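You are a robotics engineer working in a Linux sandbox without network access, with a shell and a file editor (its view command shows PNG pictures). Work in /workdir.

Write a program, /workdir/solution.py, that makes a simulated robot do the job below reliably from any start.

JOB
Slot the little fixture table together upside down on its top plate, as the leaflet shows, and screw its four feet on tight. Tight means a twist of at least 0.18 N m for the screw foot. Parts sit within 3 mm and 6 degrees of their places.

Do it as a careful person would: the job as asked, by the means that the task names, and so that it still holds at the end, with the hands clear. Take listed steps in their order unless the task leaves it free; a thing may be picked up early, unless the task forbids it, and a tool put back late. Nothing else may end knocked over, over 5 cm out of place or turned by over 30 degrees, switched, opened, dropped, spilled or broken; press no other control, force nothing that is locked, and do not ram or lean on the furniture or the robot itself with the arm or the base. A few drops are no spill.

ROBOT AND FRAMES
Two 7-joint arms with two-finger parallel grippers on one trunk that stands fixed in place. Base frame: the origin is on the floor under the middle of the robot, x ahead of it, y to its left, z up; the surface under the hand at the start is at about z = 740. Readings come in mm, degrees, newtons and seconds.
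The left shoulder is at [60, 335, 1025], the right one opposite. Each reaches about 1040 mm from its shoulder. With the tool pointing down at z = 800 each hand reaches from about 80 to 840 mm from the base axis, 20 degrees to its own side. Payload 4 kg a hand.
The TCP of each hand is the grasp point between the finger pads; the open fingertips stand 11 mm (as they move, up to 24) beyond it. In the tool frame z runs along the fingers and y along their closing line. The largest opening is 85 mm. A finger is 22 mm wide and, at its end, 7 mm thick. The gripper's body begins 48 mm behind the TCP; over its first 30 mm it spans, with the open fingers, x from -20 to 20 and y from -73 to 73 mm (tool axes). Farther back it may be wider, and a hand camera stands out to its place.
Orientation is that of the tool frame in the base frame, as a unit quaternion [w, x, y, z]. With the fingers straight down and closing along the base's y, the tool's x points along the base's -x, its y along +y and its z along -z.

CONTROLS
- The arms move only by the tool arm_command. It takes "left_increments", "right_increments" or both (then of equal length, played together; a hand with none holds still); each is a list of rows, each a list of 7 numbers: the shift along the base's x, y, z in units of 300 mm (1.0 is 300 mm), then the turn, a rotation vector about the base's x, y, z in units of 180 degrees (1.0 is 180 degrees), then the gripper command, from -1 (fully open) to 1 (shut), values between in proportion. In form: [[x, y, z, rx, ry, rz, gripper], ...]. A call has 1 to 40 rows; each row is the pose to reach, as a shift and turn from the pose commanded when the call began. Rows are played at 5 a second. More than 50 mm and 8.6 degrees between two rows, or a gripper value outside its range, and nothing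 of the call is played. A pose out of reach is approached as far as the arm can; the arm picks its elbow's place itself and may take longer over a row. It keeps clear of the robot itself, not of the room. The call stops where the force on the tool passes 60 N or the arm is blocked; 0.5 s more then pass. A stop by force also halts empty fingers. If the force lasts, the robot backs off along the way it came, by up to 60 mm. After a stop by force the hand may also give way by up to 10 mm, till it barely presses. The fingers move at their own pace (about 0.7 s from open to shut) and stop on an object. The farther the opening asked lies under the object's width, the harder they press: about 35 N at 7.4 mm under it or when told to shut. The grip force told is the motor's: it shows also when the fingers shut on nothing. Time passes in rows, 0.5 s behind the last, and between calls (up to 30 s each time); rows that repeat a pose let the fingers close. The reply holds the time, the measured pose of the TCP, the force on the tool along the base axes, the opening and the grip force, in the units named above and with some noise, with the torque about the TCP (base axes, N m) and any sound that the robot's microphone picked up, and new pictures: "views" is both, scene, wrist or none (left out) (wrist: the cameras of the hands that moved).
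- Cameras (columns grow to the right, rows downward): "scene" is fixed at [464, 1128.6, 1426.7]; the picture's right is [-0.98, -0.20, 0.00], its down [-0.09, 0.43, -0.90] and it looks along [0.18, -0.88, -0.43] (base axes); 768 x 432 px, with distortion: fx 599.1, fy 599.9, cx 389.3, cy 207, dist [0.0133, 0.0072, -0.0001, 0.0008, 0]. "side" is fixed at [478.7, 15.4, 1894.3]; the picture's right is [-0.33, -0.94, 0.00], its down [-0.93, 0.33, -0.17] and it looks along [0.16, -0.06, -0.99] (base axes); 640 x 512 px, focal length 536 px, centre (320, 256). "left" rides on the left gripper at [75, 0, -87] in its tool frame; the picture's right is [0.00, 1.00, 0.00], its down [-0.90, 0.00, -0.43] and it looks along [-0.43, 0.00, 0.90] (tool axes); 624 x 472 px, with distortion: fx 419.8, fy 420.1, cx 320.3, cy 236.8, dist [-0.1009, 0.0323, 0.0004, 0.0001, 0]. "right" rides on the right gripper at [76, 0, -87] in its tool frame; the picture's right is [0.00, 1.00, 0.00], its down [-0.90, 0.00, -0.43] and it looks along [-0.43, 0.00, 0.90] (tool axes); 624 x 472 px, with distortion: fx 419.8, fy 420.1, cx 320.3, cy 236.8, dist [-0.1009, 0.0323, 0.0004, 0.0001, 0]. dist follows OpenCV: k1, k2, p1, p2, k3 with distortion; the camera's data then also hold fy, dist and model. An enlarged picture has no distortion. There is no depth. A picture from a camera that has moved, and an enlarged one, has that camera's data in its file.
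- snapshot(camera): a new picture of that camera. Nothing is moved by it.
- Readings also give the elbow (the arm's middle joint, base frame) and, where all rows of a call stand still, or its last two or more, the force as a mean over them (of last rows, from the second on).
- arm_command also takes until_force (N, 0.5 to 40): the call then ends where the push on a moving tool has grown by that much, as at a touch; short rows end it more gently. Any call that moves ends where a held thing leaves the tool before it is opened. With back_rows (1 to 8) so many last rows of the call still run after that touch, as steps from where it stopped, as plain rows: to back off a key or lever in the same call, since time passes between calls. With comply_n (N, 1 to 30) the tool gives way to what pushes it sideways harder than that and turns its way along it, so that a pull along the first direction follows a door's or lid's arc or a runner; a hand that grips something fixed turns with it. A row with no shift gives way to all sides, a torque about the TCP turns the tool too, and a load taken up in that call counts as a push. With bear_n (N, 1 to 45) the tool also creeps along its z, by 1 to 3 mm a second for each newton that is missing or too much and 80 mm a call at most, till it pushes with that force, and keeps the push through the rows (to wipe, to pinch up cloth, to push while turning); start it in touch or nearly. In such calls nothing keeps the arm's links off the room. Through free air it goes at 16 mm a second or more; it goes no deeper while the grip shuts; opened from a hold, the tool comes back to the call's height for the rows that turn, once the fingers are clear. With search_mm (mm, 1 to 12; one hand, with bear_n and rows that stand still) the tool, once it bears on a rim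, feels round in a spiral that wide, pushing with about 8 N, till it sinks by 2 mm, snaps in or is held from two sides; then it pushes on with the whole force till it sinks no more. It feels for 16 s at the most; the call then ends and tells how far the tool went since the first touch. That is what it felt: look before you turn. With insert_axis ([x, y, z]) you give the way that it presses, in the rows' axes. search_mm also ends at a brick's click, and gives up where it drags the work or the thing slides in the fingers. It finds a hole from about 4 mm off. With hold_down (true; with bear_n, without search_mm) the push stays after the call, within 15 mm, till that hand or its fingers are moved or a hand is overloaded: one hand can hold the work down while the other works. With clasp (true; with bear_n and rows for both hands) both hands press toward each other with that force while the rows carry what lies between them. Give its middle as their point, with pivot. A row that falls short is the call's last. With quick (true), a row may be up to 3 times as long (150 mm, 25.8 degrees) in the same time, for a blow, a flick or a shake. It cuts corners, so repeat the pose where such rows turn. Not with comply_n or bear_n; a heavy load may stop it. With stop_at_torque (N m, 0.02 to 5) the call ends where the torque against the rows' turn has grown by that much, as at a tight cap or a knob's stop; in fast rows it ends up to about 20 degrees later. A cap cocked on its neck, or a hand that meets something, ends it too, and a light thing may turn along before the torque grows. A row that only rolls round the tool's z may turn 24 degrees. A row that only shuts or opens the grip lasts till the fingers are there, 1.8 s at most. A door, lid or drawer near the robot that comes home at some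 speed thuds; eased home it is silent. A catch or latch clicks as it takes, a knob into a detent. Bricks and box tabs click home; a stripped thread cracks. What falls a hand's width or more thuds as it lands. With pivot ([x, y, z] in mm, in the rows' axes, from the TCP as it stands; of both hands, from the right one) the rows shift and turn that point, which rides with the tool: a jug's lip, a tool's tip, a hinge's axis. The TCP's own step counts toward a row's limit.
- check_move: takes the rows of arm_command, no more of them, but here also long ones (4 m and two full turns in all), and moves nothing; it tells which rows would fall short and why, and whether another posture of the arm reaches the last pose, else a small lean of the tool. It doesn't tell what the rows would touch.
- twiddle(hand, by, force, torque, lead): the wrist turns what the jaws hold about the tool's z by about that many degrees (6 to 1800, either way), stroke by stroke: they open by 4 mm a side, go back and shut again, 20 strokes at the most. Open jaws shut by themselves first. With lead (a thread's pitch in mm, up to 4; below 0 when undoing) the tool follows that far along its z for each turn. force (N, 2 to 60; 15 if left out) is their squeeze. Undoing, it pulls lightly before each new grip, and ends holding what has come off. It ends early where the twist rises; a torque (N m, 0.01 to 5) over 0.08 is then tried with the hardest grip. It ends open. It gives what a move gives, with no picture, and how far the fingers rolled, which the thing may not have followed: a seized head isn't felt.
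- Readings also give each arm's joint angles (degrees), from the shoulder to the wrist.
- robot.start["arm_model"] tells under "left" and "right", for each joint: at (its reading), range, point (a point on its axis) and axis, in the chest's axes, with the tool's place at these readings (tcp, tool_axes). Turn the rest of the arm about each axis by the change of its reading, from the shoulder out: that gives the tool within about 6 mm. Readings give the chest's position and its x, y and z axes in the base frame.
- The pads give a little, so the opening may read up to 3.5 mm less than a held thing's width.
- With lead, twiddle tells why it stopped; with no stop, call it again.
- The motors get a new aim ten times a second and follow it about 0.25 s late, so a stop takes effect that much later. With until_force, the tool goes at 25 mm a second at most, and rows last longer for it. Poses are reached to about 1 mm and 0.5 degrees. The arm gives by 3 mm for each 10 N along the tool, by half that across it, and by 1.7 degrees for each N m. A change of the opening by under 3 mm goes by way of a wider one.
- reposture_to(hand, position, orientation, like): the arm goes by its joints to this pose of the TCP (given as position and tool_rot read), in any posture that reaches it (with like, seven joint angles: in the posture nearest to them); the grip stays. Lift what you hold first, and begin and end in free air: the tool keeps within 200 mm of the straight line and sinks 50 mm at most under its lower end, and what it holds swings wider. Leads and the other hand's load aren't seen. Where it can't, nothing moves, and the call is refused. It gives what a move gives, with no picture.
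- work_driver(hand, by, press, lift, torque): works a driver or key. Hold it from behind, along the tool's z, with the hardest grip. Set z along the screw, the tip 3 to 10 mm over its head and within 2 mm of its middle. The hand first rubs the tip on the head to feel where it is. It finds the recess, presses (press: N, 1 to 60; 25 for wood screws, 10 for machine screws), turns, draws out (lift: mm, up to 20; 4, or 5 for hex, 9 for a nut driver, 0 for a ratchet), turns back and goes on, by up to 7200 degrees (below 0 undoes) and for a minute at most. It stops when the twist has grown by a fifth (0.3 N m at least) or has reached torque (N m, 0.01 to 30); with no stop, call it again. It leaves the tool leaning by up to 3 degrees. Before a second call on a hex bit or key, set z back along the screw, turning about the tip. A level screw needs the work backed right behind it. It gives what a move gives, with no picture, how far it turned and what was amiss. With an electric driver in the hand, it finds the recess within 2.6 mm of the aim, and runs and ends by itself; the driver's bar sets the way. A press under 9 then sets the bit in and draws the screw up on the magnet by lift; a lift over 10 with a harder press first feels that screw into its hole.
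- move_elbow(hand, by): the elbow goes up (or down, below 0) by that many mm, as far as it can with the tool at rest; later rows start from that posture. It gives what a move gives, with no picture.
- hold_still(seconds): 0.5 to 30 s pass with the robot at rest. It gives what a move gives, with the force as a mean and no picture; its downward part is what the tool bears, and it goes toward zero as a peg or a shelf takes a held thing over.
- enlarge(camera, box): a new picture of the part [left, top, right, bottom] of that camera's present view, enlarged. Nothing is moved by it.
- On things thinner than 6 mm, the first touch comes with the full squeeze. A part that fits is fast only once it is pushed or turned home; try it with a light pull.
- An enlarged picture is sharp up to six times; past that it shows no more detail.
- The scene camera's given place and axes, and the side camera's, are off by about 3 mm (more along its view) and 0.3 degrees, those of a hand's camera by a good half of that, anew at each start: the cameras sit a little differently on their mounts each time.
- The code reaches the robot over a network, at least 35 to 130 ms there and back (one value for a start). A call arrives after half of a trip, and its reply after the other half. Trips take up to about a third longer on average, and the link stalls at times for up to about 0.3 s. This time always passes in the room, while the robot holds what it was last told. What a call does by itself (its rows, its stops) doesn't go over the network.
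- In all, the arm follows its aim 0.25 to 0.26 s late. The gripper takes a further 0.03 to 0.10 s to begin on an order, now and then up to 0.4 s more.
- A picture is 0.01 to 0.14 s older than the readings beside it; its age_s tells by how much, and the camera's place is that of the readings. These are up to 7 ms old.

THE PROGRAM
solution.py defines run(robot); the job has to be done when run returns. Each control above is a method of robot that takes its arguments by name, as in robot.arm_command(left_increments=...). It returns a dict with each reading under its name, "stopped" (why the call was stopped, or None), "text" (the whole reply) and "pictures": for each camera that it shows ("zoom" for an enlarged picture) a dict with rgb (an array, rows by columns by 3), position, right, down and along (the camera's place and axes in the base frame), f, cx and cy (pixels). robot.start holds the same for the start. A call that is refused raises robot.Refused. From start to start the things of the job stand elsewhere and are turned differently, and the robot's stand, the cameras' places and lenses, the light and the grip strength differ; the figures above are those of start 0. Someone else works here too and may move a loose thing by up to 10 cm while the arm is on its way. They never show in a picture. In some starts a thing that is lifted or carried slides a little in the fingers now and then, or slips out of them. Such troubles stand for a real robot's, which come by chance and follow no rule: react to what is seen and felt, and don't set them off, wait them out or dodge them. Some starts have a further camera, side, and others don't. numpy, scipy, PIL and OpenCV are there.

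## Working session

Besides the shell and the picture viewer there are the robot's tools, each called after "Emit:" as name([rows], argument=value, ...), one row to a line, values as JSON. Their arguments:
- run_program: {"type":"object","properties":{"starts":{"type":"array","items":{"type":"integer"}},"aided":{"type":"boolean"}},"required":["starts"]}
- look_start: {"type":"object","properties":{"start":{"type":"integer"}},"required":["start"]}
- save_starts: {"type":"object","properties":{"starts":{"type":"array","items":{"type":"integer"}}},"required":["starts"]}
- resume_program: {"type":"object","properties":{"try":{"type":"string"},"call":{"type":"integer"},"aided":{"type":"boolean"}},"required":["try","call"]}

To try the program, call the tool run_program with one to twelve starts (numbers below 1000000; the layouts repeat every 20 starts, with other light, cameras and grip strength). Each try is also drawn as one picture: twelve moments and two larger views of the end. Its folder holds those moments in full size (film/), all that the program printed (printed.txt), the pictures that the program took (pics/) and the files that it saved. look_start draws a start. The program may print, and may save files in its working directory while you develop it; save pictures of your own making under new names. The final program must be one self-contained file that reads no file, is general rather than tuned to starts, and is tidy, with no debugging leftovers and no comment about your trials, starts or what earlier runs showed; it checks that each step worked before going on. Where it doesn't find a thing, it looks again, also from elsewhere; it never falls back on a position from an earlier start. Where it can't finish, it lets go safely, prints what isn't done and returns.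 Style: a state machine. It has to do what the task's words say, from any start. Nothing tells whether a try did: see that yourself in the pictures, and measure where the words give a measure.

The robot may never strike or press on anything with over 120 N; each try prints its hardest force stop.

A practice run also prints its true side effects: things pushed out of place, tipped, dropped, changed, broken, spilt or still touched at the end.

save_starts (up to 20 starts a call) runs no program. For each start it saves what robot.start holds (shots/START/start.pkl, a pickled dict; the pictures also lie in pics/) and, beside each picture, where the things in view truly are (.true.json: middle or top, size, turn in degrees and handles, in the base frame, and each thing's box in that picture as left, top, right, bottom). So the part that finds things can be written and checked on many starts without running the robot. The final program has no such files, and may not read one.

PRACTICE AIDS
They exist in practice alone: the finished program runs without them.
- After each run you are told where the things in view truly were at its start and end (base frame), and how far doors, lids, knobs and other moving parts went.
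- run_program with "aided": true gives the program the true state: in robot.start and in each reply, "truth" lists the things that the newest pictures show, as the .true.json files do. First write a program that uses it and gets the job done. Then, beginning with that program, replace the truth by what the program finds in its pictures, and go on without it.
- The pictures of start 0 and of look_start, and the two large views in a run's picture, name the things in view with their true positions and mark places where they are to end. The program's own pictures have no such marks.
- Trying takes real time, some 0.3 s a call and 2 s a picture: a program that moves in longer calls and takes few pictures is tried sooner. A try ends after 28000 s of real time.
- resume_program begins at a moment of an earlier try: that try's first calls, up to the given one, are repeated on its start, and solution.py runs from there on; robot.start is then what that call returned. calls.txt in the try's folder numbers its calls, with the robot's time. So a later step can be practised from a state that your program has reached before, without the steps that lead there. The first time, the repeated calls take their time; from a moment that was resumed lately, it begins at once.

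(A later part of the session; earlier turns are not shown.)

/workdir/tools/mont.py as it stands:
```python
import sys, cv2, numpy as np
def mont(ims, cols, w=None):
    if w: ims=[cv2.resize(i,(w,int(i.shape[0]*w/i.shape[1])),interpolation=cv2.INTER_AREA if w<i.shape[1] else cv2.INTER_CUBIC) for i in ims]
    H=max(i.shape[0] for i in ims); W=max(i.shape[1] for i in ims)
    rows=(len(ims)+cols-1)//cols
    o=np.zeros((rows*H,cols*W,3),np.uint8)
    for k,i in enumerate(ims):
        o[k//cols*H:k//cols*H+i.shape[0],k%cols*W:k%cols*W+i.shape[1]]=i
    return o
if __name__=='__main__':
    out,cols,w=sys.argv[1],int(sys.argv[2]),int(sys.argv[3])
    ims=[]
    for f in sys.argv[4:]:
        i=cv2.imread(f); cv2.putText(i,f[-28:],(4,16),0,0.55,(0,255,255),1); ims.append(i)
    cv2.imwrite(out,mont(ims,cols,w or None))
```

Emit:
run_program(starts=[0], aided=true)

```text
start 0: the program ran to its end; ended at 17 s after 19 calls; force stops 0; side effects: none; picture: runs/003_start0/film.png
truly, at the start (base frame, mm): long rib middle [680.0, 200.0, 775.0], turned 0.0 degrees; long rib middle [680.0, 165.0, 775.0], turned 0.0 degrees; long rib middle [680.0, 130.0, 775.0], turned 0.0 degrees; long rib middle [680.0, 96.0, 775.0], turned 0.0 degrees; cross rib middle [635.0, -315.0, 774.0], turned 0.0 degrees; cross rib middle [635.0, -350.0, 774.0], turned 0.0 degrees; cross rib middle [635.0, -385.0, 774.0], turned 0.0 degrees; cross rib middle [635.0, -420.0, 774.0], turned 0.0 degrees; cross rib middle [635.0, -455.0, 774.0], turned 0.0 degrees; stub leg middle [907.0, 209.0, 789.0], turned -133.0 degrees; stub leg middle [745.0, 6.0, 761.0], turned -173.0 degrees; stub leg middle [793.0, 75.0, 790.0], turned 91.0 degrees; stub leg middle [726.0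, 348.0, 789.0], turned 8.0 degrees; tie bar middle [773.0, -385.0, 762.0], turned -90.0 degrees; tie bar middle [827.0, -385.0, 762.0], turned -90.0 degrees; screw foot middle [606.0, -593.0, 749.0], turned 87.0 degrees
truly, at the end (base frame, mm): long rib middle [680.0, 200.0, 775.0], turned 0.0 degrees; long rib middle [680.0, 165.0, 775.0], turned 0.0 degrees; long rib middle [680.0, 130.0, 775.0], turned 0.0 degrees; long rib middle [680.0, 96.0, 775.0], turned 0.0 degrees; cross rib middle [635.0, -315.0, 774.0], turned 0.0 degrees; cross rib middle [635.0, -350.0, 774.0], turned 0.0 degrees; cross rib middle [635.0, -385.0, 774.0], turned 0.0 degrees; cross rib middle [635.0, -420.0, 774.0], turned 0.0 degrees; cross rib middle [635.0, -455.0, 774.0], turned 0.0 degrees; stub leg middle [907.0, 209.0, 789.0], turned -133.0 degrees; stub leg middle [745.0, 6.0, 761.0], turned -173.0 degrees; stub leg middle [793.0, 75.0, 790.0], turned 91.0 degrees; stub leg middle [726.0, 348.0, 789.0], turned 8.0 degrees; tie bar middle [773.0, -385.0, 762.0], turned -90.0 degrees; tie bar middle [827.0, -385.0, 762.0], turned -90.0 degrees; screw foot middle [606.0, -593.0, 749.0], turned 87.0 degrees
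[{'name': 'long rib', 'centre': [680.0, 200.0, 775.0], 'size': [288.0, 4.0, 41.0], 'yaw': 0.0, 'tilt': 0, 'foot_top_z': [754.0, 796.0]}, {'name': 'long rib', 'centre': [680.0, 165.0, 775.0], 'size': [288.0, 4.0, 41.0], 'yaw': 0.0, 'tilt': 0, 'foot_top_z': [754.0, 796.0]}, {'name': 'long rib', 'centre': [680.0, 130.0, 775.0], 'size': [288.0, 4.0, 41.0], 'yaw': 0.0, 'tilt': 0, 'foot_top_z': [754.0, 796.0]}, {'name': 'long rib', 'centre': [680.0, 96.0, 775.0], 'size': [288.0, 4.0, 41.0], 'yaw': 0.0, 'tilt': 4, 'foot_top_z': [755.0, 796.0]}, {'name': 'cross rib', 'centre': [635.0, -315.0, 774.0], 'size': [188.0, 4.0, 36.0], 'yaw': 0.0, 'tilt': 0, 'foot_top_z': [756.0, 792.0]}, {'name': 'cross rib', 'centre': [635.0, -350.0, 774.0], 'size': [188.0, 4.0, 36.0], 'yaw': 0.0, 'tilt': 0, 'foot_top_z': [756.0, 792.0]}, {'name': 'cross rib', 'centre': [635.0, -385.0, 774.0], 'size': [188.0, 4.0, 36.0], 'yaw': 0.0, 'tilt': 0, 'foot_top_z': [756.0, 792.0]}, {'name': 'cross rib', 'centre': [635.0, -420.0, 774.0], 'size': [188.0, 4.0, 36.0], 'yaw': 0.0, 'tilt': 0, 'foot_top_z': [756.0, 792.0]}, {'name': 'cross rib', 'centre': [635.0, -455.0, 774.0], 'size': [188.0, 4.0, 36.0], 'yaw': 0.0, 'tilt': 0, 'foot_top_z': [756.0, 792.0]}, {'name': 'stub leg', 'centre': [907.0, 209.0, 789.0], 'size': [30.0, 30.0, 98.0], 'yaw': -133.0, 'tilt': 0, 'foot_top_z': [740.0, 838.0]}, {'name': 'stub leg', 'centre': [745.0, 6.0, 761.0], 'size': [30.0, 30.0, 98.0], 'yaw': -173.0, 'tilt': 90, 'foot_top_z': [746.0, 776.0]}, {'name': 'stub leg', 'centre': [793.0, 75.0, 790.0], 'size': [30.0, 30.0, 98.0], 'yaw': 91.0, 'tilt': 27, 'foot_top_z': [739.0, 840.0]}, {'name': 'stub leg', 'centre': [726.0, 348.0, 789.0], 'size': [30.0, 30.0, 98.0], 'yaw': 8.0, 'tilt': 0, 'foot_top_z': [740.0, 838.0]}, {'name': 'tie bar',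 'centre': [773.0, -385.0, 762.0], 'size': [156.0, 24.0, 6.0], 'yaw': -90.0, 'tilt': 0, 'foot_top_z': [759.0, 765.0]}, {'name': 'tie bar', 'centre': [827.0, -385.0, 762.0], 'size': [156.0, 24.0, 6.0], 'yaw': -90.0, 'tilt': 0, 'foot_top_z': [759.0, 765.0]}, {'name': 'screw foot', 'centre': [606.0, -593.0, 749.0], 'size': [34.0, 34.0, 19.0], 'yaw': 87.0, 'tilt': 0, 'foot_top_z': [740.0, 759.0]}]
refused it found no way there; nothing moved
[634.7, -197.9, 898.3] [32.0, 53.0, 18.9, 56.6, 8.0, 80.5, 69.1]
refused it found no way there; nothing moved
[680.2, 363.6, 937.5] [-9.6, 52.5, 14.1, 49.5, -34.3, 88.4, -67.1]
```

```bash
cd /workdir; ls runs/003_start0/pics/*.png; python3 tools/mont.py v/a.png 3 0 runs/003_start0/pics/00[1-6]_zoom*.png
```

```text
runs/003_start0/pics/000_left.png
runs/003_start0/pics/000_right.png
runs/003_start0/pics/000_scene.png
runs/003_start0/pics/000_side.png
runs/003_start0/pics/001_zoom.png
runs/003_start0/pics/002_zoom.png
runs/003_start0/pics/003_zoom.png
runs/003_start0/pics/004_zoom.png
runs/003_start0/pics/005_zoom.png
runs/003_start0/pics/006_zoom.png
runs/003_start0/pics/008_zoom.png
runs/003_start0/pics/009_zoom.png
runs/003_start0/pics/010_zoom.png
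runs/003_start0/pics/011_zoom.png
runs/003_start0/pics/014_right.png
runs/003_start0/pics/015_zoom.png
runs/003_start0/pics/019_left.png
runs/003_start0/pics/020_zoom.png
runs/003_start0/pics/021_zoom.png
```

View /workdir/v/a.png

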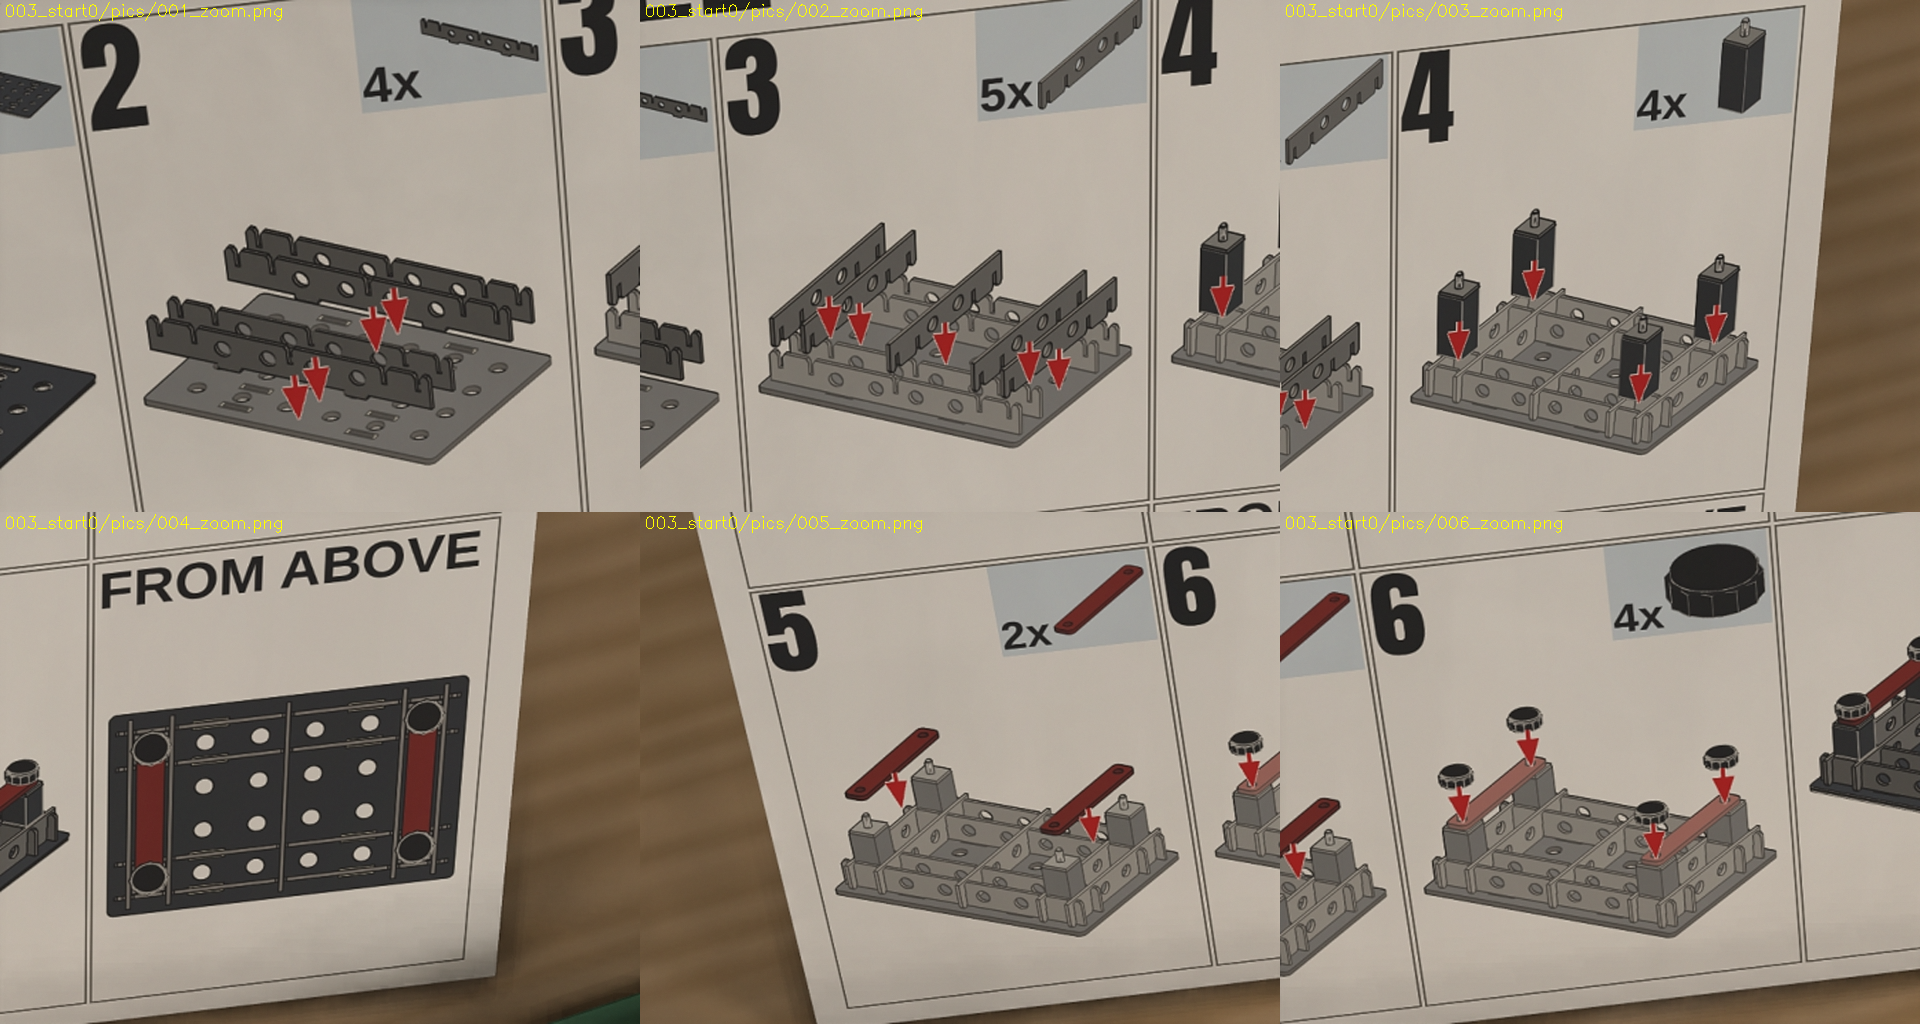

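View /workdir/runs/003_start0/film.png

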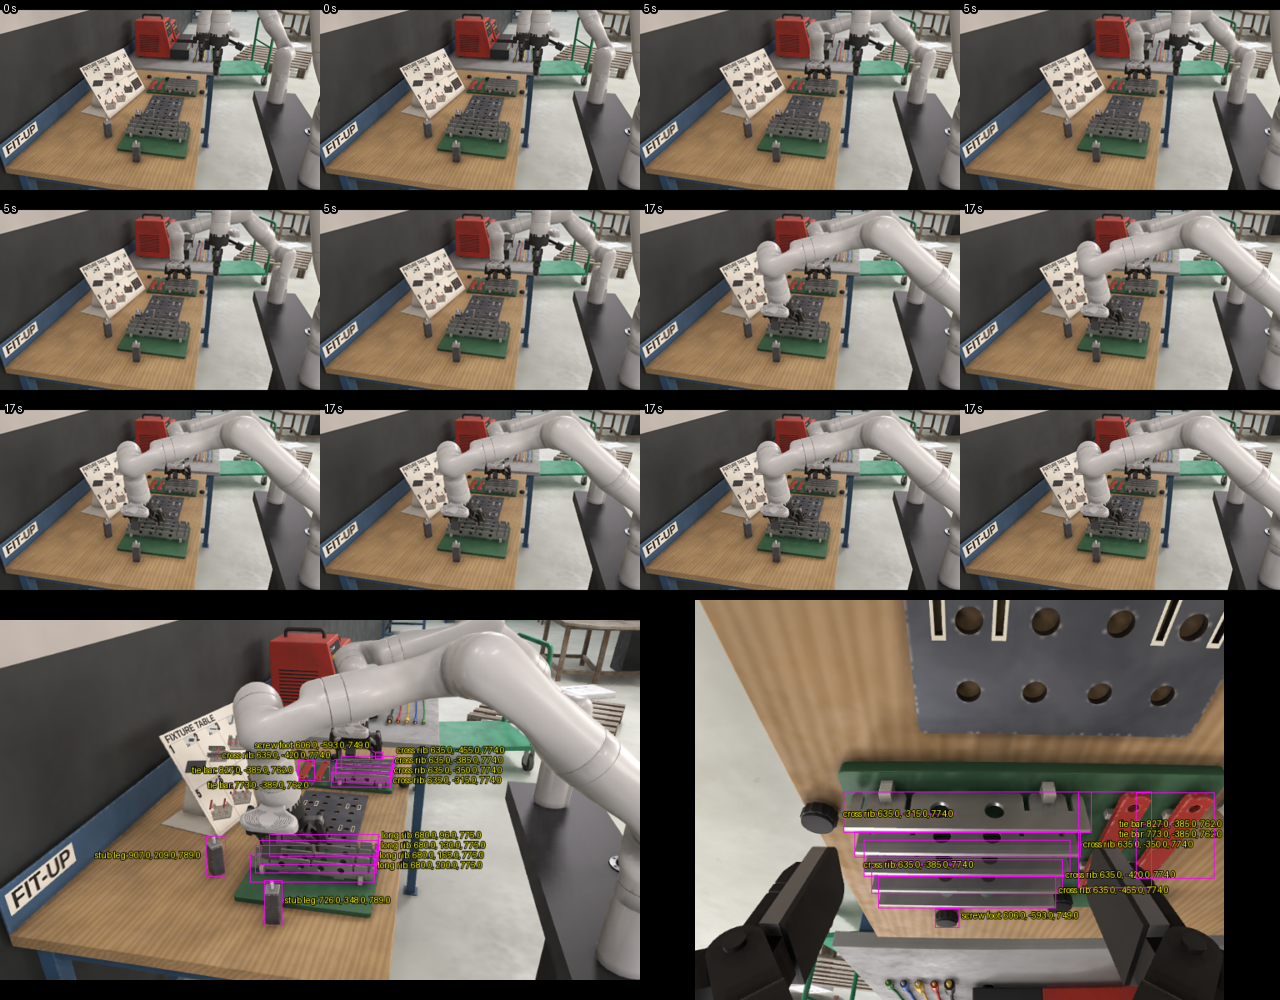

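```bash
cd /workdir; python3 - <<'E'
import cv2,sys
sys.path.insert(0,'tools')
from mont import mont
ims=[cv2.imread('runs/003_start0/pics/'+n+'.png')[::-1,::-1] for n in ['015_zoom','019_left','020_zoom','021_zoom']]
cv2.imwrite('v/a.png',mont(ims,2,800))
E
```

```text
(no output)
```

View /workdir/v/a.png

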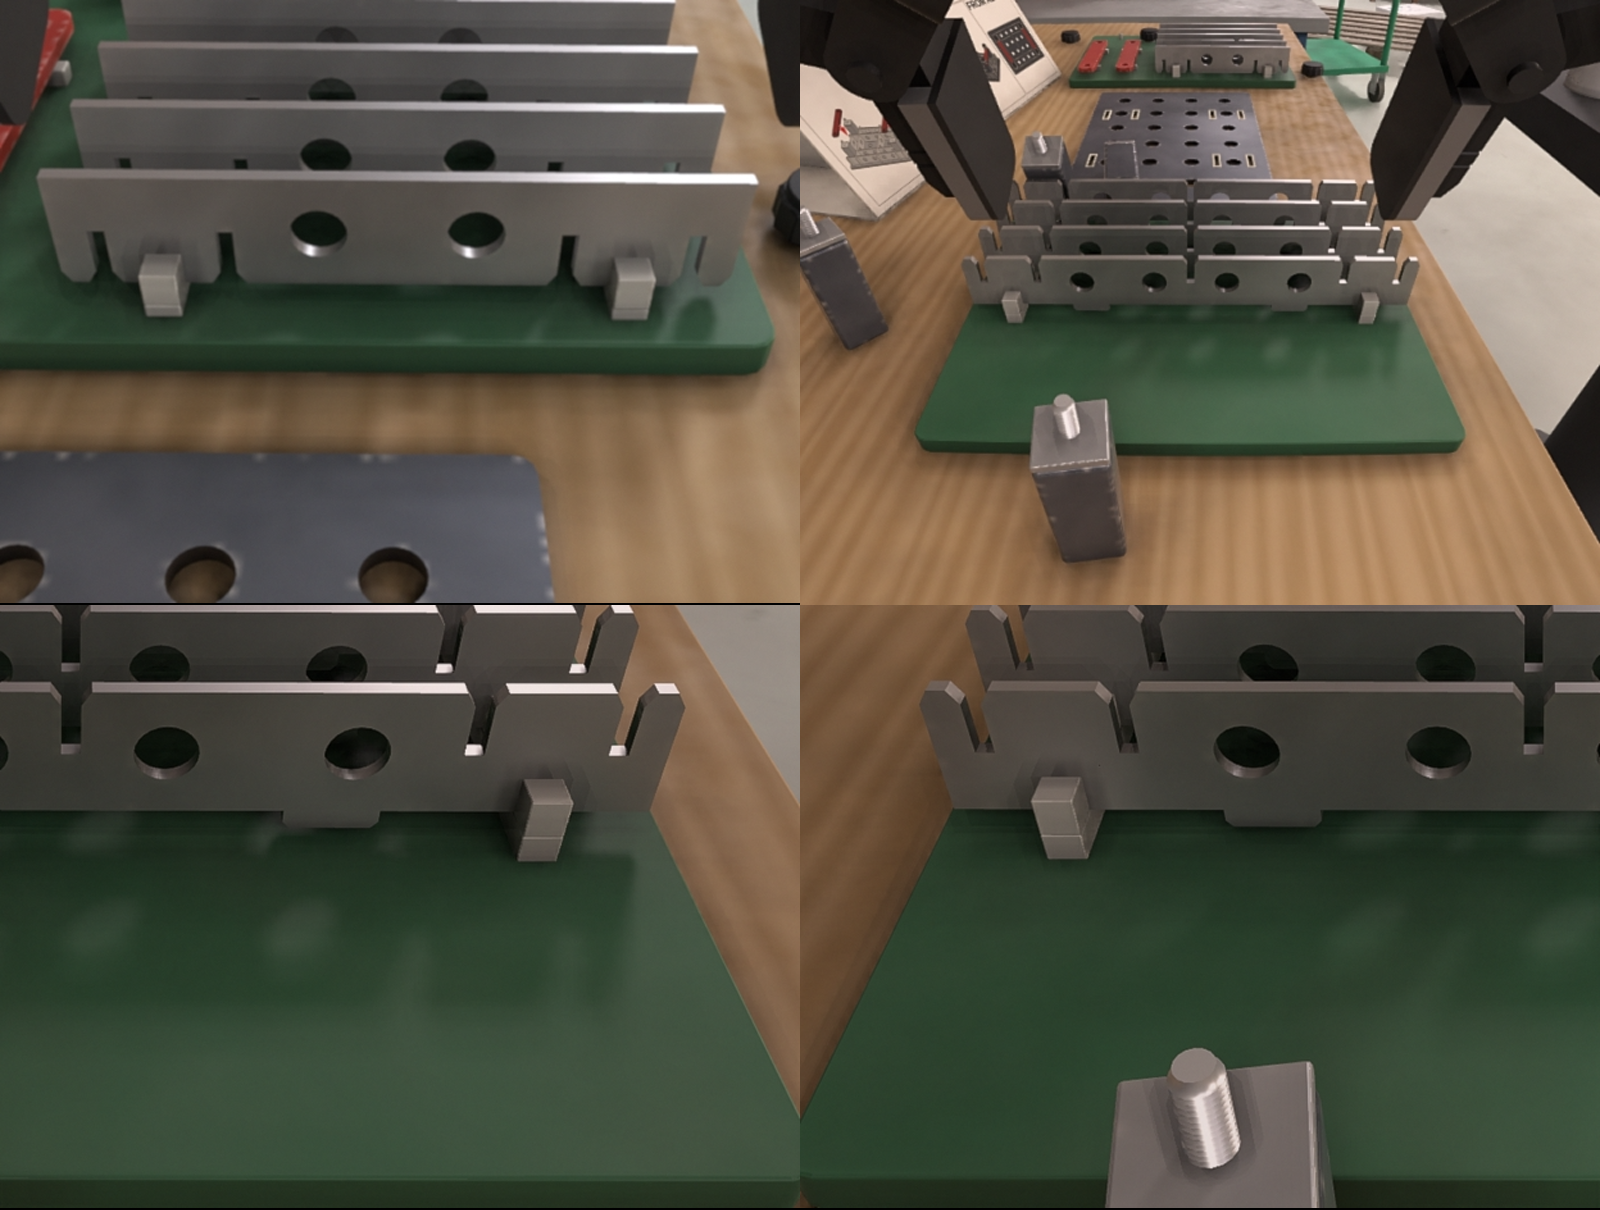

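```bash
cd /workdir; cat > tools/cam.py <<'E'
import numpy as np, cv2, json
def load(path):
    p=json.load(open(path+'.json')); p['rgb']=cv2.imread(path+'.png')[:,:,::-1].copy(); return p
def proj(p,X):
    X=np.asarray(X,float); R=np.array([p['right'],p['down'],p['along']],float)
    c=(X-np.array(p['position']))@R.T
    x=c[...,0]/c[...,2]; y=c[...,1]/c[...,2]
    if p.get('dist') is not None:
        k1,k2,p1,p2,k3=p['dist']; r=x*x+y*y; s=1+k1*r+k2*r*r+k3*r**3
        x,y=x*s+2*p1*x*y+p2*(r+2*x*x), y*s+p1*(r+2*y*y)+2*p2*x*y
    return np.stack([p['f']*x+p['cx'],p.get('fy',p['f'])*y+p['cy']],-1)
def rect(p,o,u,v,w,h,res):
    a,b=np.meshgrid(np.arange(int(w/res))*res,np.arange(int(h/res))*res)
    X=np.array(o,float)+a[...,None]*np.array(u,float)+b[...,None]*np.array(v,float)
    m=proj(p,X).astype(np.float32)
    return cv2.remap(p['rgb'],m[...,0],m[...,1],cv2.INTER_CUBIC)[:,:,::-1].copy()
E
python3 - <<'E'
import sys,pickle,cv2,numpy as np
sys.path.insert(0,'tools')
from cam import *; from mont import mont
ims=[]
for s in range(20):
    p=pickle.load(open(f'shots/{s}/start.pkl','rb'))['pictures']['side']
    res=3
    i=rect(p,[1150,750,746],[0,-1,0],[-1,0,0],1500,750,res)
    for sy in (335,-335): cv2.circle(i,(int((750-sy)/res),int((1150-60)/res)),int(730/res),(0,255,255),1)
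    cv2.putText(i,str(s),(4,20),0,0.7,(0,255,255),2)
    ims.append(i)
cv2.imwrite('v/a.png',mont(ims,4))
E
```

```text
(no output)
```

View /workdir/v/a.png

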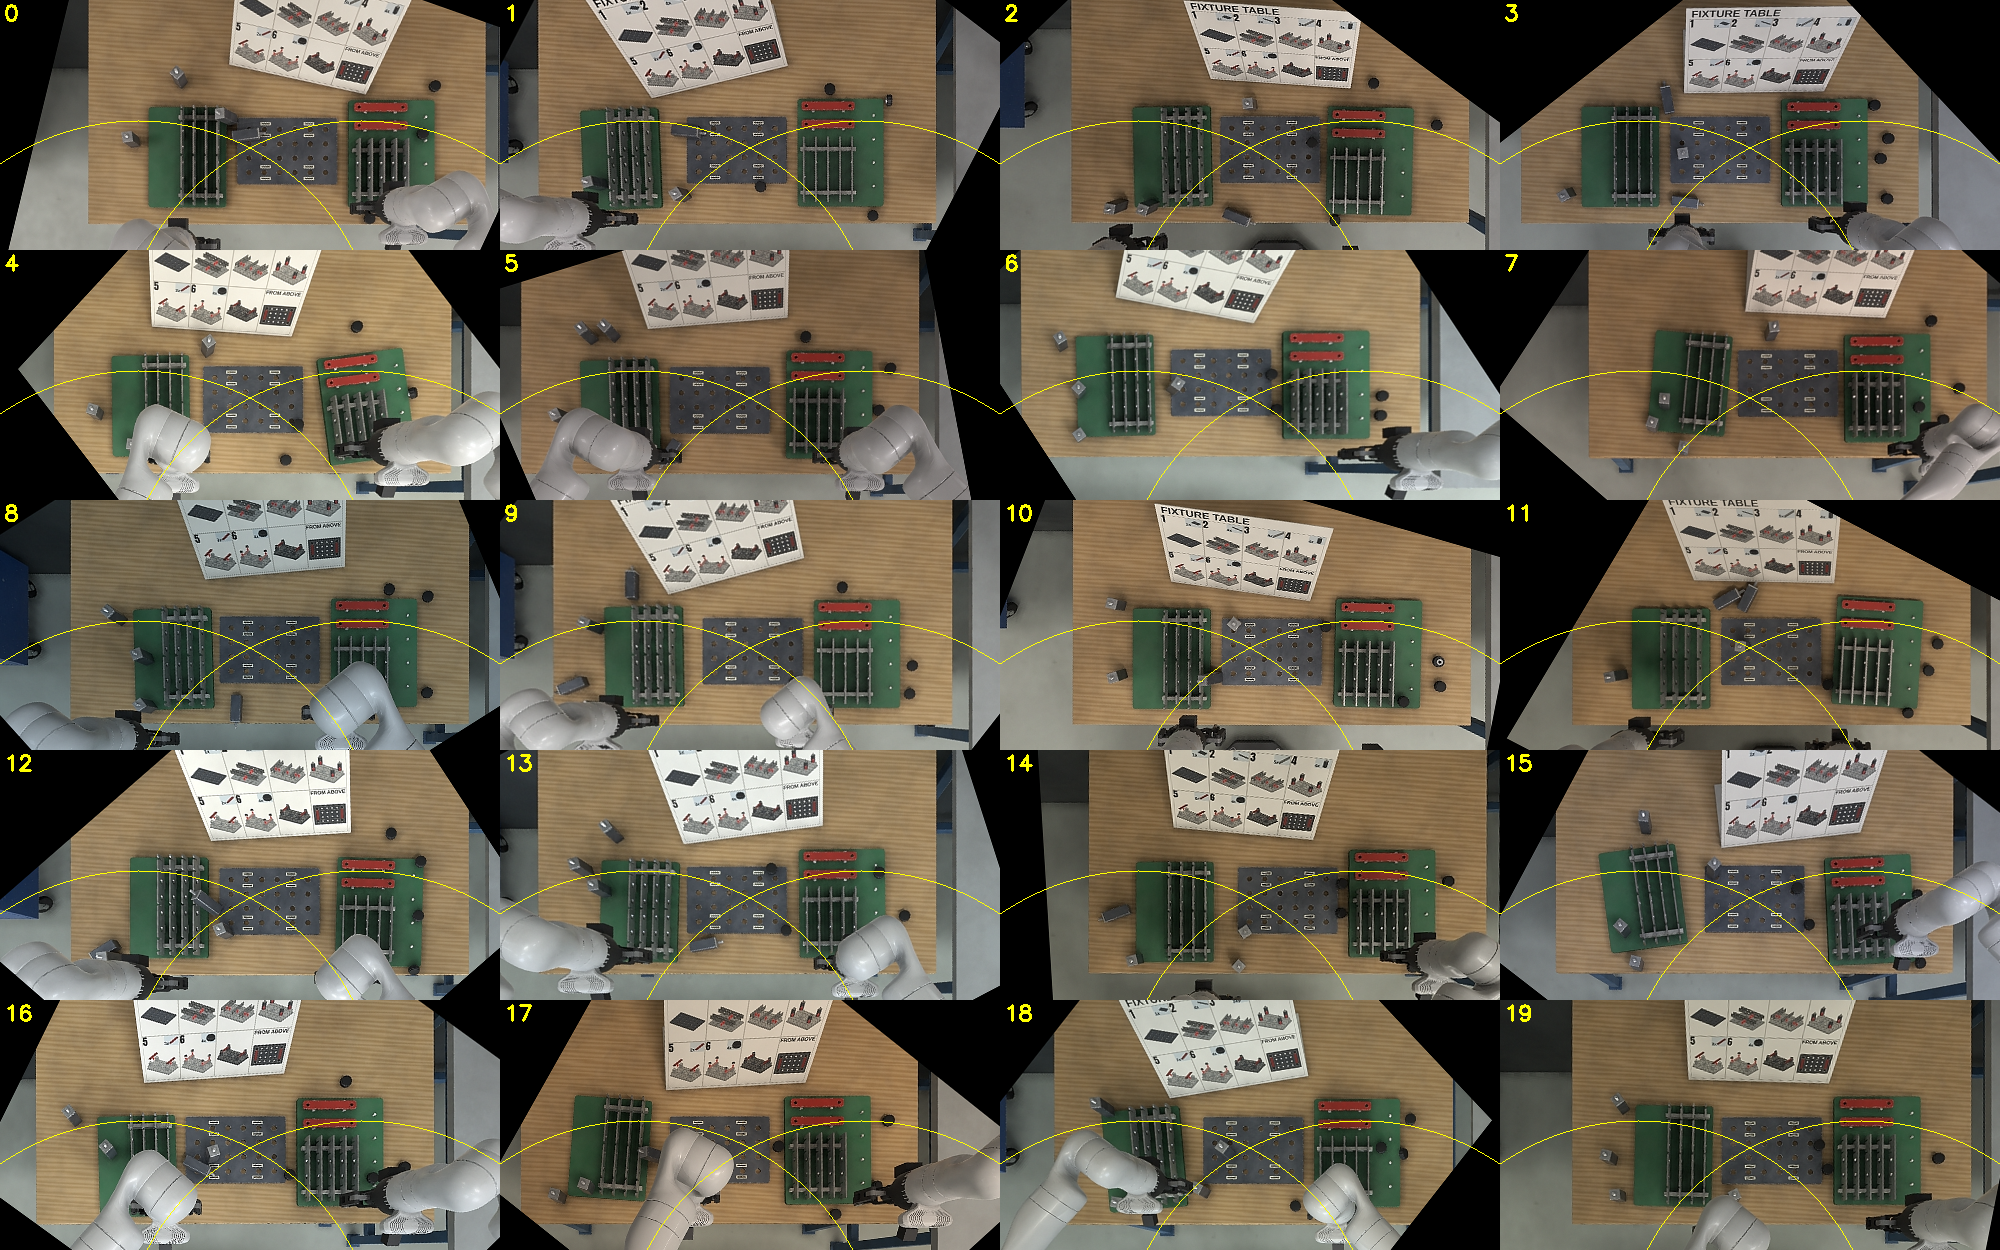

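```bash
cd /workdir; cat > tools/h0.py <<'E'
import numpy as np, cv2, pickle, time, os
from scipy.spatial.transform import Rotation as Rot
DOWN=Rot.from_quat([0,1,0,0])
def quat(R):
    q=R.as_quat(); return [float(q[3]),float(q[0]),float(q[1]),float(q[2])]
def ori(az,tilt=0,side=0):
    return Rot.from_euler('z',az,degrees=True)*Rot.from_euler('x',side,degrees=True)*Rot.from_euler('y',-tilt,degrees=True)*DOWN
class H:
    def __init__(s,robot):
        s.robot=robot; s.r=robot.start; s.g={'left':-1,'right':-1}
        s.cmd={h:s.pose(h) for h in s.g}
    def pose(s,h):
        q=s.r[h+'_tool_rot']; return np.array(s.r[h+'_position'],float),Rot.from_quat([q[1],q[2],q[3],q[0]])
    def show(s,h,tag=''):
        r=s.r; print(tag,'t',r['t'],r[h+'_position'],r[h+'_tool_rot'],'F',r[h+'_force'],'T',r[h+'_torque'],'w',r[h+'_grip_width'],r[h+'_finger_force'],r[h+'_joint angles'],r['stopped'],[l for l in r['text'].split('\n') if not l.startswith(('left_','right_','chest','t:'))])
    def go(s,h,p=None,R=None,g=None,step=40,hold=0,**kw):
        p0,R0=s.cmd[h]; p=p0 if p is None else np.array(p,float); R=R0 if R is None else R
        if g is not None: s.g[h]=g
        d=p-p0; w=(R*R0.inv()).as_rotvec(degrees=True)
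        n=max(1,int(np.ceil(max(np.linalg.norm(d)/step,np.linalg.norm(w)/8))))
        rows=[[*(d*k/n/300),*(w*k/n/180),s.g[h]] for k in list(range(1,n+1))+[n]*hold]
        t=time.time()
        s.r=s.robot.arm_command(**{h+'_increments':[[float(x) for x in r] for r in rows]},**kw)
        s.cmd[h]=(p,R) if not s.r['stopped'] else s.pose(h)
        s.show(h,'go %s (%.1fs)'%(np.round(p,1),time.time()-t)); return s.r
E
cat tools/h0.py > solution.py; cat >> solution.py <<'E'
def run(robot):
    print(os.getcwd(), os.listdir('.'))
    h=H(robot)
    h.go('right',[700,-60,960],ori(0,0))
    t=time.time(); robot.snapshot(camera='right'); print(time.time()-t)
    h.go('right',[660,-60,860],ori(0,0))
    robot.snapshot(camera='right')
    t=time.time(); robot.enlarge(camera='right',box=[80,60,320,240]); print(time.time()-t)
    robot.enlarge(camera='right',box=[140,95,244,174])
    h.go('right',[660,-60,860],g=1,hold=3)
    robot.snapshot(camera='right')
    h.go('right',[825,-60,860],ori(0,30))
    h.go('right',[825,-60,790],ori(0,30))
    h.go('right',[825,-60,740],step=3,until_force=3)
    p,R=h.pose('right')
    h.go('right',p+[0,0,2.5])
    h.go('right',p+[-70,0,2.5],step=4,until_force=25)
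    h.go('right',None,hold=2)
    robot.snapshot(camera='side')
    p,R=h.pose('right')
    h.go('right',p+[-60,0,0],step=4,until_force=25)
    p,R=h.pose('right')
    h.go('right',p+[5,0,0])
    h.go('right',p+[5,0,150])
    h.go('right',[500,-300,1000],ori(0,0))
    robot.snapshot(camera='side')
    r=robot.check_move(right_increments=[[1,0.8,-0.6,0,0,0,1]]); print(r)
E
```

```text
(no output)
```

Emit:
run_program(starts=[19])

```text
start 19: the program ran to its end; ended at 27 s after 21 calls; force stops 0; side effects: none; picture: runs/004_start19/film.png
truly, at the start (base frame, mm): long rib middle [683.0, 244.0, 775.0], turned -1.0 degrees; long rib middle [682.0, 209.0, 775.0], turned -1.0 degrees; long rib middle [682.0, 174.0, 775.0], turned -1.0 degrees; long rib middle [681.0, 139.0, 775.0], turned -1.0 degrees; cross rib middle [643.0, -267.0, 774.0], turned 0.0 degrees; cross rib middle [643.0, -302.0, 774.0], turned 0.0 degrees; cross rib middle [643.0, -337.0, 774.0], turned 0.0 degrees; cross rib middle [643.0, -372.0, 774.0], turned 0.0 degrees; cross rib middle [643.0, -407.0, 774.0], turned 0.0 degrees; stub leg middle [827.0, 384.0, 789.0], turned 37.0 degrees; stub leg middle [672.0, 417.0, 789.0], turned -14.0 degrees; stub leg middle [560.0, 55.0, 789.0], turned 114.0 degrees; stub leg middle [561.0, 391.0, 789.0], turned -176.0 degrees; tie bar middle [781.0, -337.0, 762.0], turned -90.0 degrees; tie bar middle [835.0, -337.0, 762.0], turned -90.0 degrees; screw foot middle [518.0, -483.0, 749.0], turned -25.0 degrees
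truly, at the end (base frame, mm): long rib middle [683.0, 244.0, 775.0], turned -1.0 degrees; long rib middle [682.0, 209.0, 775.0], turned -1.0 degrees; long rib middle [682.0, 174.0, 775.0], turned -1.0 degrees; long rib middle [681.0, 139.0, 775.0], turned -1.0 degrees; cross rib middle [643.0, -267.0, 774.0], turned 0.0 degrees; cross rib middle [643.0, -302.0, 774.0], turned 0.0 degrees; cross rib middle [643.0, -337.0, 774.0], turned 0.0 degrees; cross rib middle [643.0, -372.0, 774.0], turned 0.0 degrees; cross rib middle [643.0, -407.0, 774.0], turned 0.0 degrees; stub leg middle [827.0, 384.0, 789.0], turned 37.0 degrees; stub leg middle [672.0, 417.0, 789.0], turned -14.0 degrees; stub leg middle [560.0, 55.0, 789.0], turned 114.0 degrees; stub leg middle [561.0, 391.0, 789.0], turned -176.0 degrees; tie bar middle [781.0, -337.0, 762.0], turned -90.0 degrees; tie bar middle [835.0, -337.0, 762.0], turned -90.0 degrees; screw foot middle [518.0, -483.0, 749.0], turned -25.0 degrees
ight hand): the force on the tool changed by as much as was asked; the commanded pose now lies on the row's line, as far along as the tool got"]
go [825.4 -59.8 768.7] (0.6s) t 13.2 [825.5, -59.6, 768.4] [0.258, -0.001, 0.966, -0.001] F [0.1, -0.2, 0.1] T [-0.02, -0.01, 0.0] w 0.0 29.0 [10.1, 74.3, -43.0, 48.6, 71.0, 49.9, 123.1] None ["right joints allow a turn about the tool's z of: [350.0, -50.0]"]
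go [755.4 -59.8 768.7] (2.6s) t 17.4 [757.9, -60.4, 772.1] [0.262, 0.0, 0.965, -0.001] F [1.0, -0.4, 3.1] T [-0.01, -0.09, 0.0] w 0.0 26.9 [9.3, 65.8, -38.0, 69.0, 76.1, 44.1, 105.9] None ["right joints allow a turn about the tool's z of: [360.0, -70.0]"]
go [755.4 -59.8 768.7] (0.9s) t 18.7 [757.9, -60.3, 772.1] [0.261, 0.0, 0.965, -0.001] F [2.0, -0.3, 4.6] T [-0.03, -0.03, 0.0] w 0.0 26.8 [9.2, 65.8, -38.0, 69.0, 76.0, 44.1, 106.0] None ["right joints allow a turn about the tool's z of: [360.0, -70.0]"]
go [697.9 -60.3 772.1] (2.6s) t 22.3 [696.5, -59.9, 772.2] [0.259, -0.002, 0.966, 0.0] F [0.4, 0.0, 1.3] T [0.0, 0.02, -0.01] w 0.0 26.8 [10.0, 60.4, -36.0, 82.5, 81.4, 41.6, 92.8] None ["right joints allow a turn about the tool's z of: [360.0, -80.0]"]
go [701.5 -59.9 772.2] (0.6s) t 23.1 [701.3, -60.1, 772.1] [0.258, -0.001, 0.966, -0.001] F [-0.9, 0.3, 0.7] T [0.04, 0.01, -0.01] w 0.0 29.3 [9.9, 60.8, -36.3, 81.4, 80.8, 41.9, 94.0] None ["right joints allow a turn about the tool's z of: [360.0, -80.0]"]
go [701.5 -59.9 922.2] (0.8s) t 24.5 [700.1, -60.6, 922.7] [0.257, -0.001, 0.966, -0.001] F [0.2, 0.1, -0.3] T [0.02, -0.02, 0.02] w 0.0 29.7 [5.9, 50.2, -46.6, 75.4, 66.2, 55.0, 111.5] None ["right joints allow a turn about the tool's z of: [360.0, -60.0]"]
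go [ 500. -300. 1000.] (1.4s) t 27.0 [500.3, -299.8, 1000.7] [0.002, -0.001, 1.0, 0.001] F [-0.1, 0.1, 0.3] T [-0.01, -0.01, -0.01] w 0.0 28.8 [-36.4, 35.8, -68.1, 88.7, 33.7, 78.2, 145.4] None ["right joints allow a turn about the tool's z of: [360.0, -60.0]"]
{'stopped': None, 'text': 'right hand would fall short: row 1 (row 1: joint 4 at its end (1 is at the shoulder); short by 72.0 mm and 0.0 degrees; no clear posture reaches the last pose from here; it does with the tool turned by [21.0, -21.0, 0.0] degrees about the base axes)', 'right hand would fall short': 'row 1 (row 1: joint 4 at its end (1 is at the shoulder); short by 72.0 mm and 0.0 degrees; no clear posture reaches the last pose from here; it does with the tool turned by [21.0, -21.0, 0.0] degrees about the base axes)', 'pictures': {}}
```

```bash
cd /workdir; d=$(ls -d runs/*|tail -1); cat $d/printed.txt; ls $d $d/pics
```

```text
/workdir/runs/004_start19 ['.link', 'solution.py', 'printed.txt', 'pics']
go [700. -60. 960.] (1.1s) t 2.9 [698.8, -60.8, 959.4] [0.0, 0.001, 1.0, 0.001] F [0.5, 0.6, -0.3] T [-0.03, -0.01, 0.04] w 85.3 0.1 [22.1, 70.6, -52.0, 3.0, 51.2, 107.5, 155.4] None ["right joints allow a turn about the tool's z of: [330.0, -20.0]"]
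0.699103832244873
go [660. -60. 860.] (0.7s) t 4.5 [659.7, -59.6, 861.7] [0.002, 0.001, 1.0, 0.0] F [-0.5, 0.4, 0.3] T [-0.02, -0.02, 0.02] w 85.3 0.1 [7.9, 66.6, -56.3, 46.6, 50.2, 84.3, 134.6] None ["right joints allow a turn about the tool's z of: [340.0, -40.0]"]
0.504840612411499
go [660. -60. 860.] (0.8s) t 6.9 [659.5, -59.7, 861.0] [0.001, 0.001, 1.0, 0.0] F [-0.2, -0.2, -0.7] T [0.02, -0.02, -0.02] w 0.0 29.2 [7.9, 66.7, -56.3, 46.5, 50.2, 84.4, 134.7] None ["right joints allow a turn about the tool's z of: [340.0, -40.0]"]
go [825. -60. 860.] (0.8s) t 8.7 [825.3, -59.1, 861.2] [0.257, -0.001, 0.966, -0.001] F [0.1, 0.1, 0.8] T [0.02, -0.03, -0.01] w 0.0 29.5 [9.8, 68.5, -48.1, 45.3, 68.0, 58.6, 129.2] None ["right joints allow a turn about the tool's z of: [340.0, -40.0]"]
go [825. -60. 790.] (0.5s) t 9.7 [825.4, -59.1, 789.9] [0.259, -0.001, 0.966, -0.001] F [-0.9, -0.6, 0.1] T [0.02, 0.0, -0.01] w 0.0 29.2 [9.9, 72.8, -44.2, 48.5, 70.5, 51.7, 124.1] None ["right joints allow a turn about the tool's z of: [350.0, -50.0]"]
go [825. -60. 740.] (1.2s) t 12.4 [825.4, -59.8, 766.2] [0.258, -0.001, 0.966, -0.001] F [0.9, -0.3, 0.9] T [-0.02, 0.01, -0.01] w 0.0 29.4 [10.2, 74.5, -42.9, 48.6, 71.1, 49.8, 123.0] stopped in row 11 (right hand): the force on the tool changed by as much as was asked; the commanded pose now lies on the row's line, as far along as the tool got ["right joints allow a turn about the tool's z of: [350.0, -50.0]", "stopped in row 11 (right hand): the force on the tool changed by as much as was asked; the commanded pose now lies on the row's line, as far along as the tool got"]
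go [825.4 -59.8 768.7] (0.6s) t 13.2 [825.5, -59.6, 768.4] [0.258, -0.001, 0.966, -0.001] F [0.1, -0.2, 0.1] T [-0.02, -0.01, 0.0] w 0.0 29.0 [10.1, 74.3, -43.0, 48.6, 71.0, 49.9, 123.1] None ["right joints allow a turn about the tool's z of: [350.0, -50.0]"]
go [755.4 -59.8 768.7] (2.6s) t 17.4 [757.9, -60.4, 772.1] [0.262, 0.0, 0.965, -0.001] F [1.0, -0.4, 3.1] T [-0.01, -0.09, 0.0] w 0.0 26.9 [9.3, 65.8, -38.0, 69.0, 76.1, 44.1, 105.9] None ["right joints allow a turn about the tool's z of: [360.0, -70.0]"]
go [755.4 -59.8 768.7] (0.9s) t 18.7 [757.9, -60.3, 772.1] [0.261, 0.0, 0.965, -0.001] F [2.0, -0.3, 4.6] T [-0.03, -0.03, 0.0] w 0.0 26.8 [9.2, 65.8, -38.0, 69.0, 76.0, 44.1, 106.0] None ["right joints allow a turn about the tool's z of: [360.0, -70.0]"]
go [697.9 -60.3 772.1] (2.6s) t 22.3 [696.5, -59.9, 772.2] [0.259, -0.002, 0.966, 0.0] F [0.4, 0.0, 1.3] T [0.0, 0.02, -0.01] w 0.0 26.8 [10.0, 60.4, -36.0, 82.5, 81.4, 41.6, 92.8] None ["right joints allow a turn about the tool's z of: [360.0, -80.0]"]
go [701.5 -59.9 772.2] (0.6s) t 23.1 [701.3, -60.1, 772.1] [0.258, -0.001, 0.966, -0.001] F [-0.9, 0.3, 0.7] T [0.04, 0.01, -0.01] w 0.0 29.3 [9.9, 60.8, -36.3, 81.4, 80.8, 41.9, 94.0] None ["right joints allow a turn about the tool's z of: [360.0, -80.0]"]
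go [701.5 -59.9 922.2] (0.8s) t 24.5 [700.1, -60.6, 922.7] [0.257, -0.001, 0.966, -0.001] F [0.2, 0.1, -0.3] T [0.02, -0.02, 0.02] w 0.0 29.7 [5.9, 50.2, -46.6, 75.4, 66.2, 55.0, 111.5] None ["right joints allow a turn about the tool's z of: [360.0, -60.0]"]
go [ 500. -300. 1000.] (1.4s) t 27.0 [500.3, -299.8, 1000.7] [0.002, -0.001, 1.0, 0.001] F [-0.1, 0.1, 0.3] T [-0.01, -0.01, -0.01] w 0.0 28.8 [-36.4, 35.8, -68.1, 88.7, 33.7, 78.2, 145.4] None ["right joints allow a turn about the tool's z of: [360.0, -60.0]"]
{'stopped': None, 'text': 'right hand would fall short: row 1 (row 1: joint 4 at its end (1 is at the shoulder); short by 72.0 mm and 0.0 degrees; no clear posture reaches the last pose from here; it does with the tool turned by [21.0, -21.0, 0.0] degrees about the base axes)', 'right hand would fall short': 'row 1 (row 1: joint 4 at its end (1 is at the shoulder); short by 72.0 mm and 0.0 degrees; no clear posture reaches the last pose from here; it does with the tool turned by [21.0, -21.0, 0.0] degrees about the base axes)', 'pictures': {}}
runs/004_start19:
calls.txt
film
film.png
pics
printed.txt
solution.py

runs/004_start19/pics:
000_left.json
000_left.png
000_right.json
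000_right.png
000_scene.json
000_scene.png
000_side.json
000_side.png
002_right.json
002_right.png
004_right.json
004_right.png
005_zoom.json
005_zoom.png
006_zoom.json
006_zoom.png
009_right.json
009_right.png
018_side.json
018_side.png
024_side.json
024_side.png
```

```bash
cd /workdir; python3 - <<'E'
import sys,pickle,cv2,numpy as np
sys.path.insert(0,'tools')
from cam import *; from mont import mont
d='runs/004_start19/pics/'
ims=[rect(load(d+n),[880,180,746],[0,-1,0],[-1,0,0],480,360,480/624) for n in ['000_side','024_side']]
ims+=[cv2.imread(d+n+'.png') for n in ['004_right','005_zoom','006_zoom','009_right']]
cv2.imwrite('v/a.png',mont(ims,3))
E
```

```text
(no output)
```

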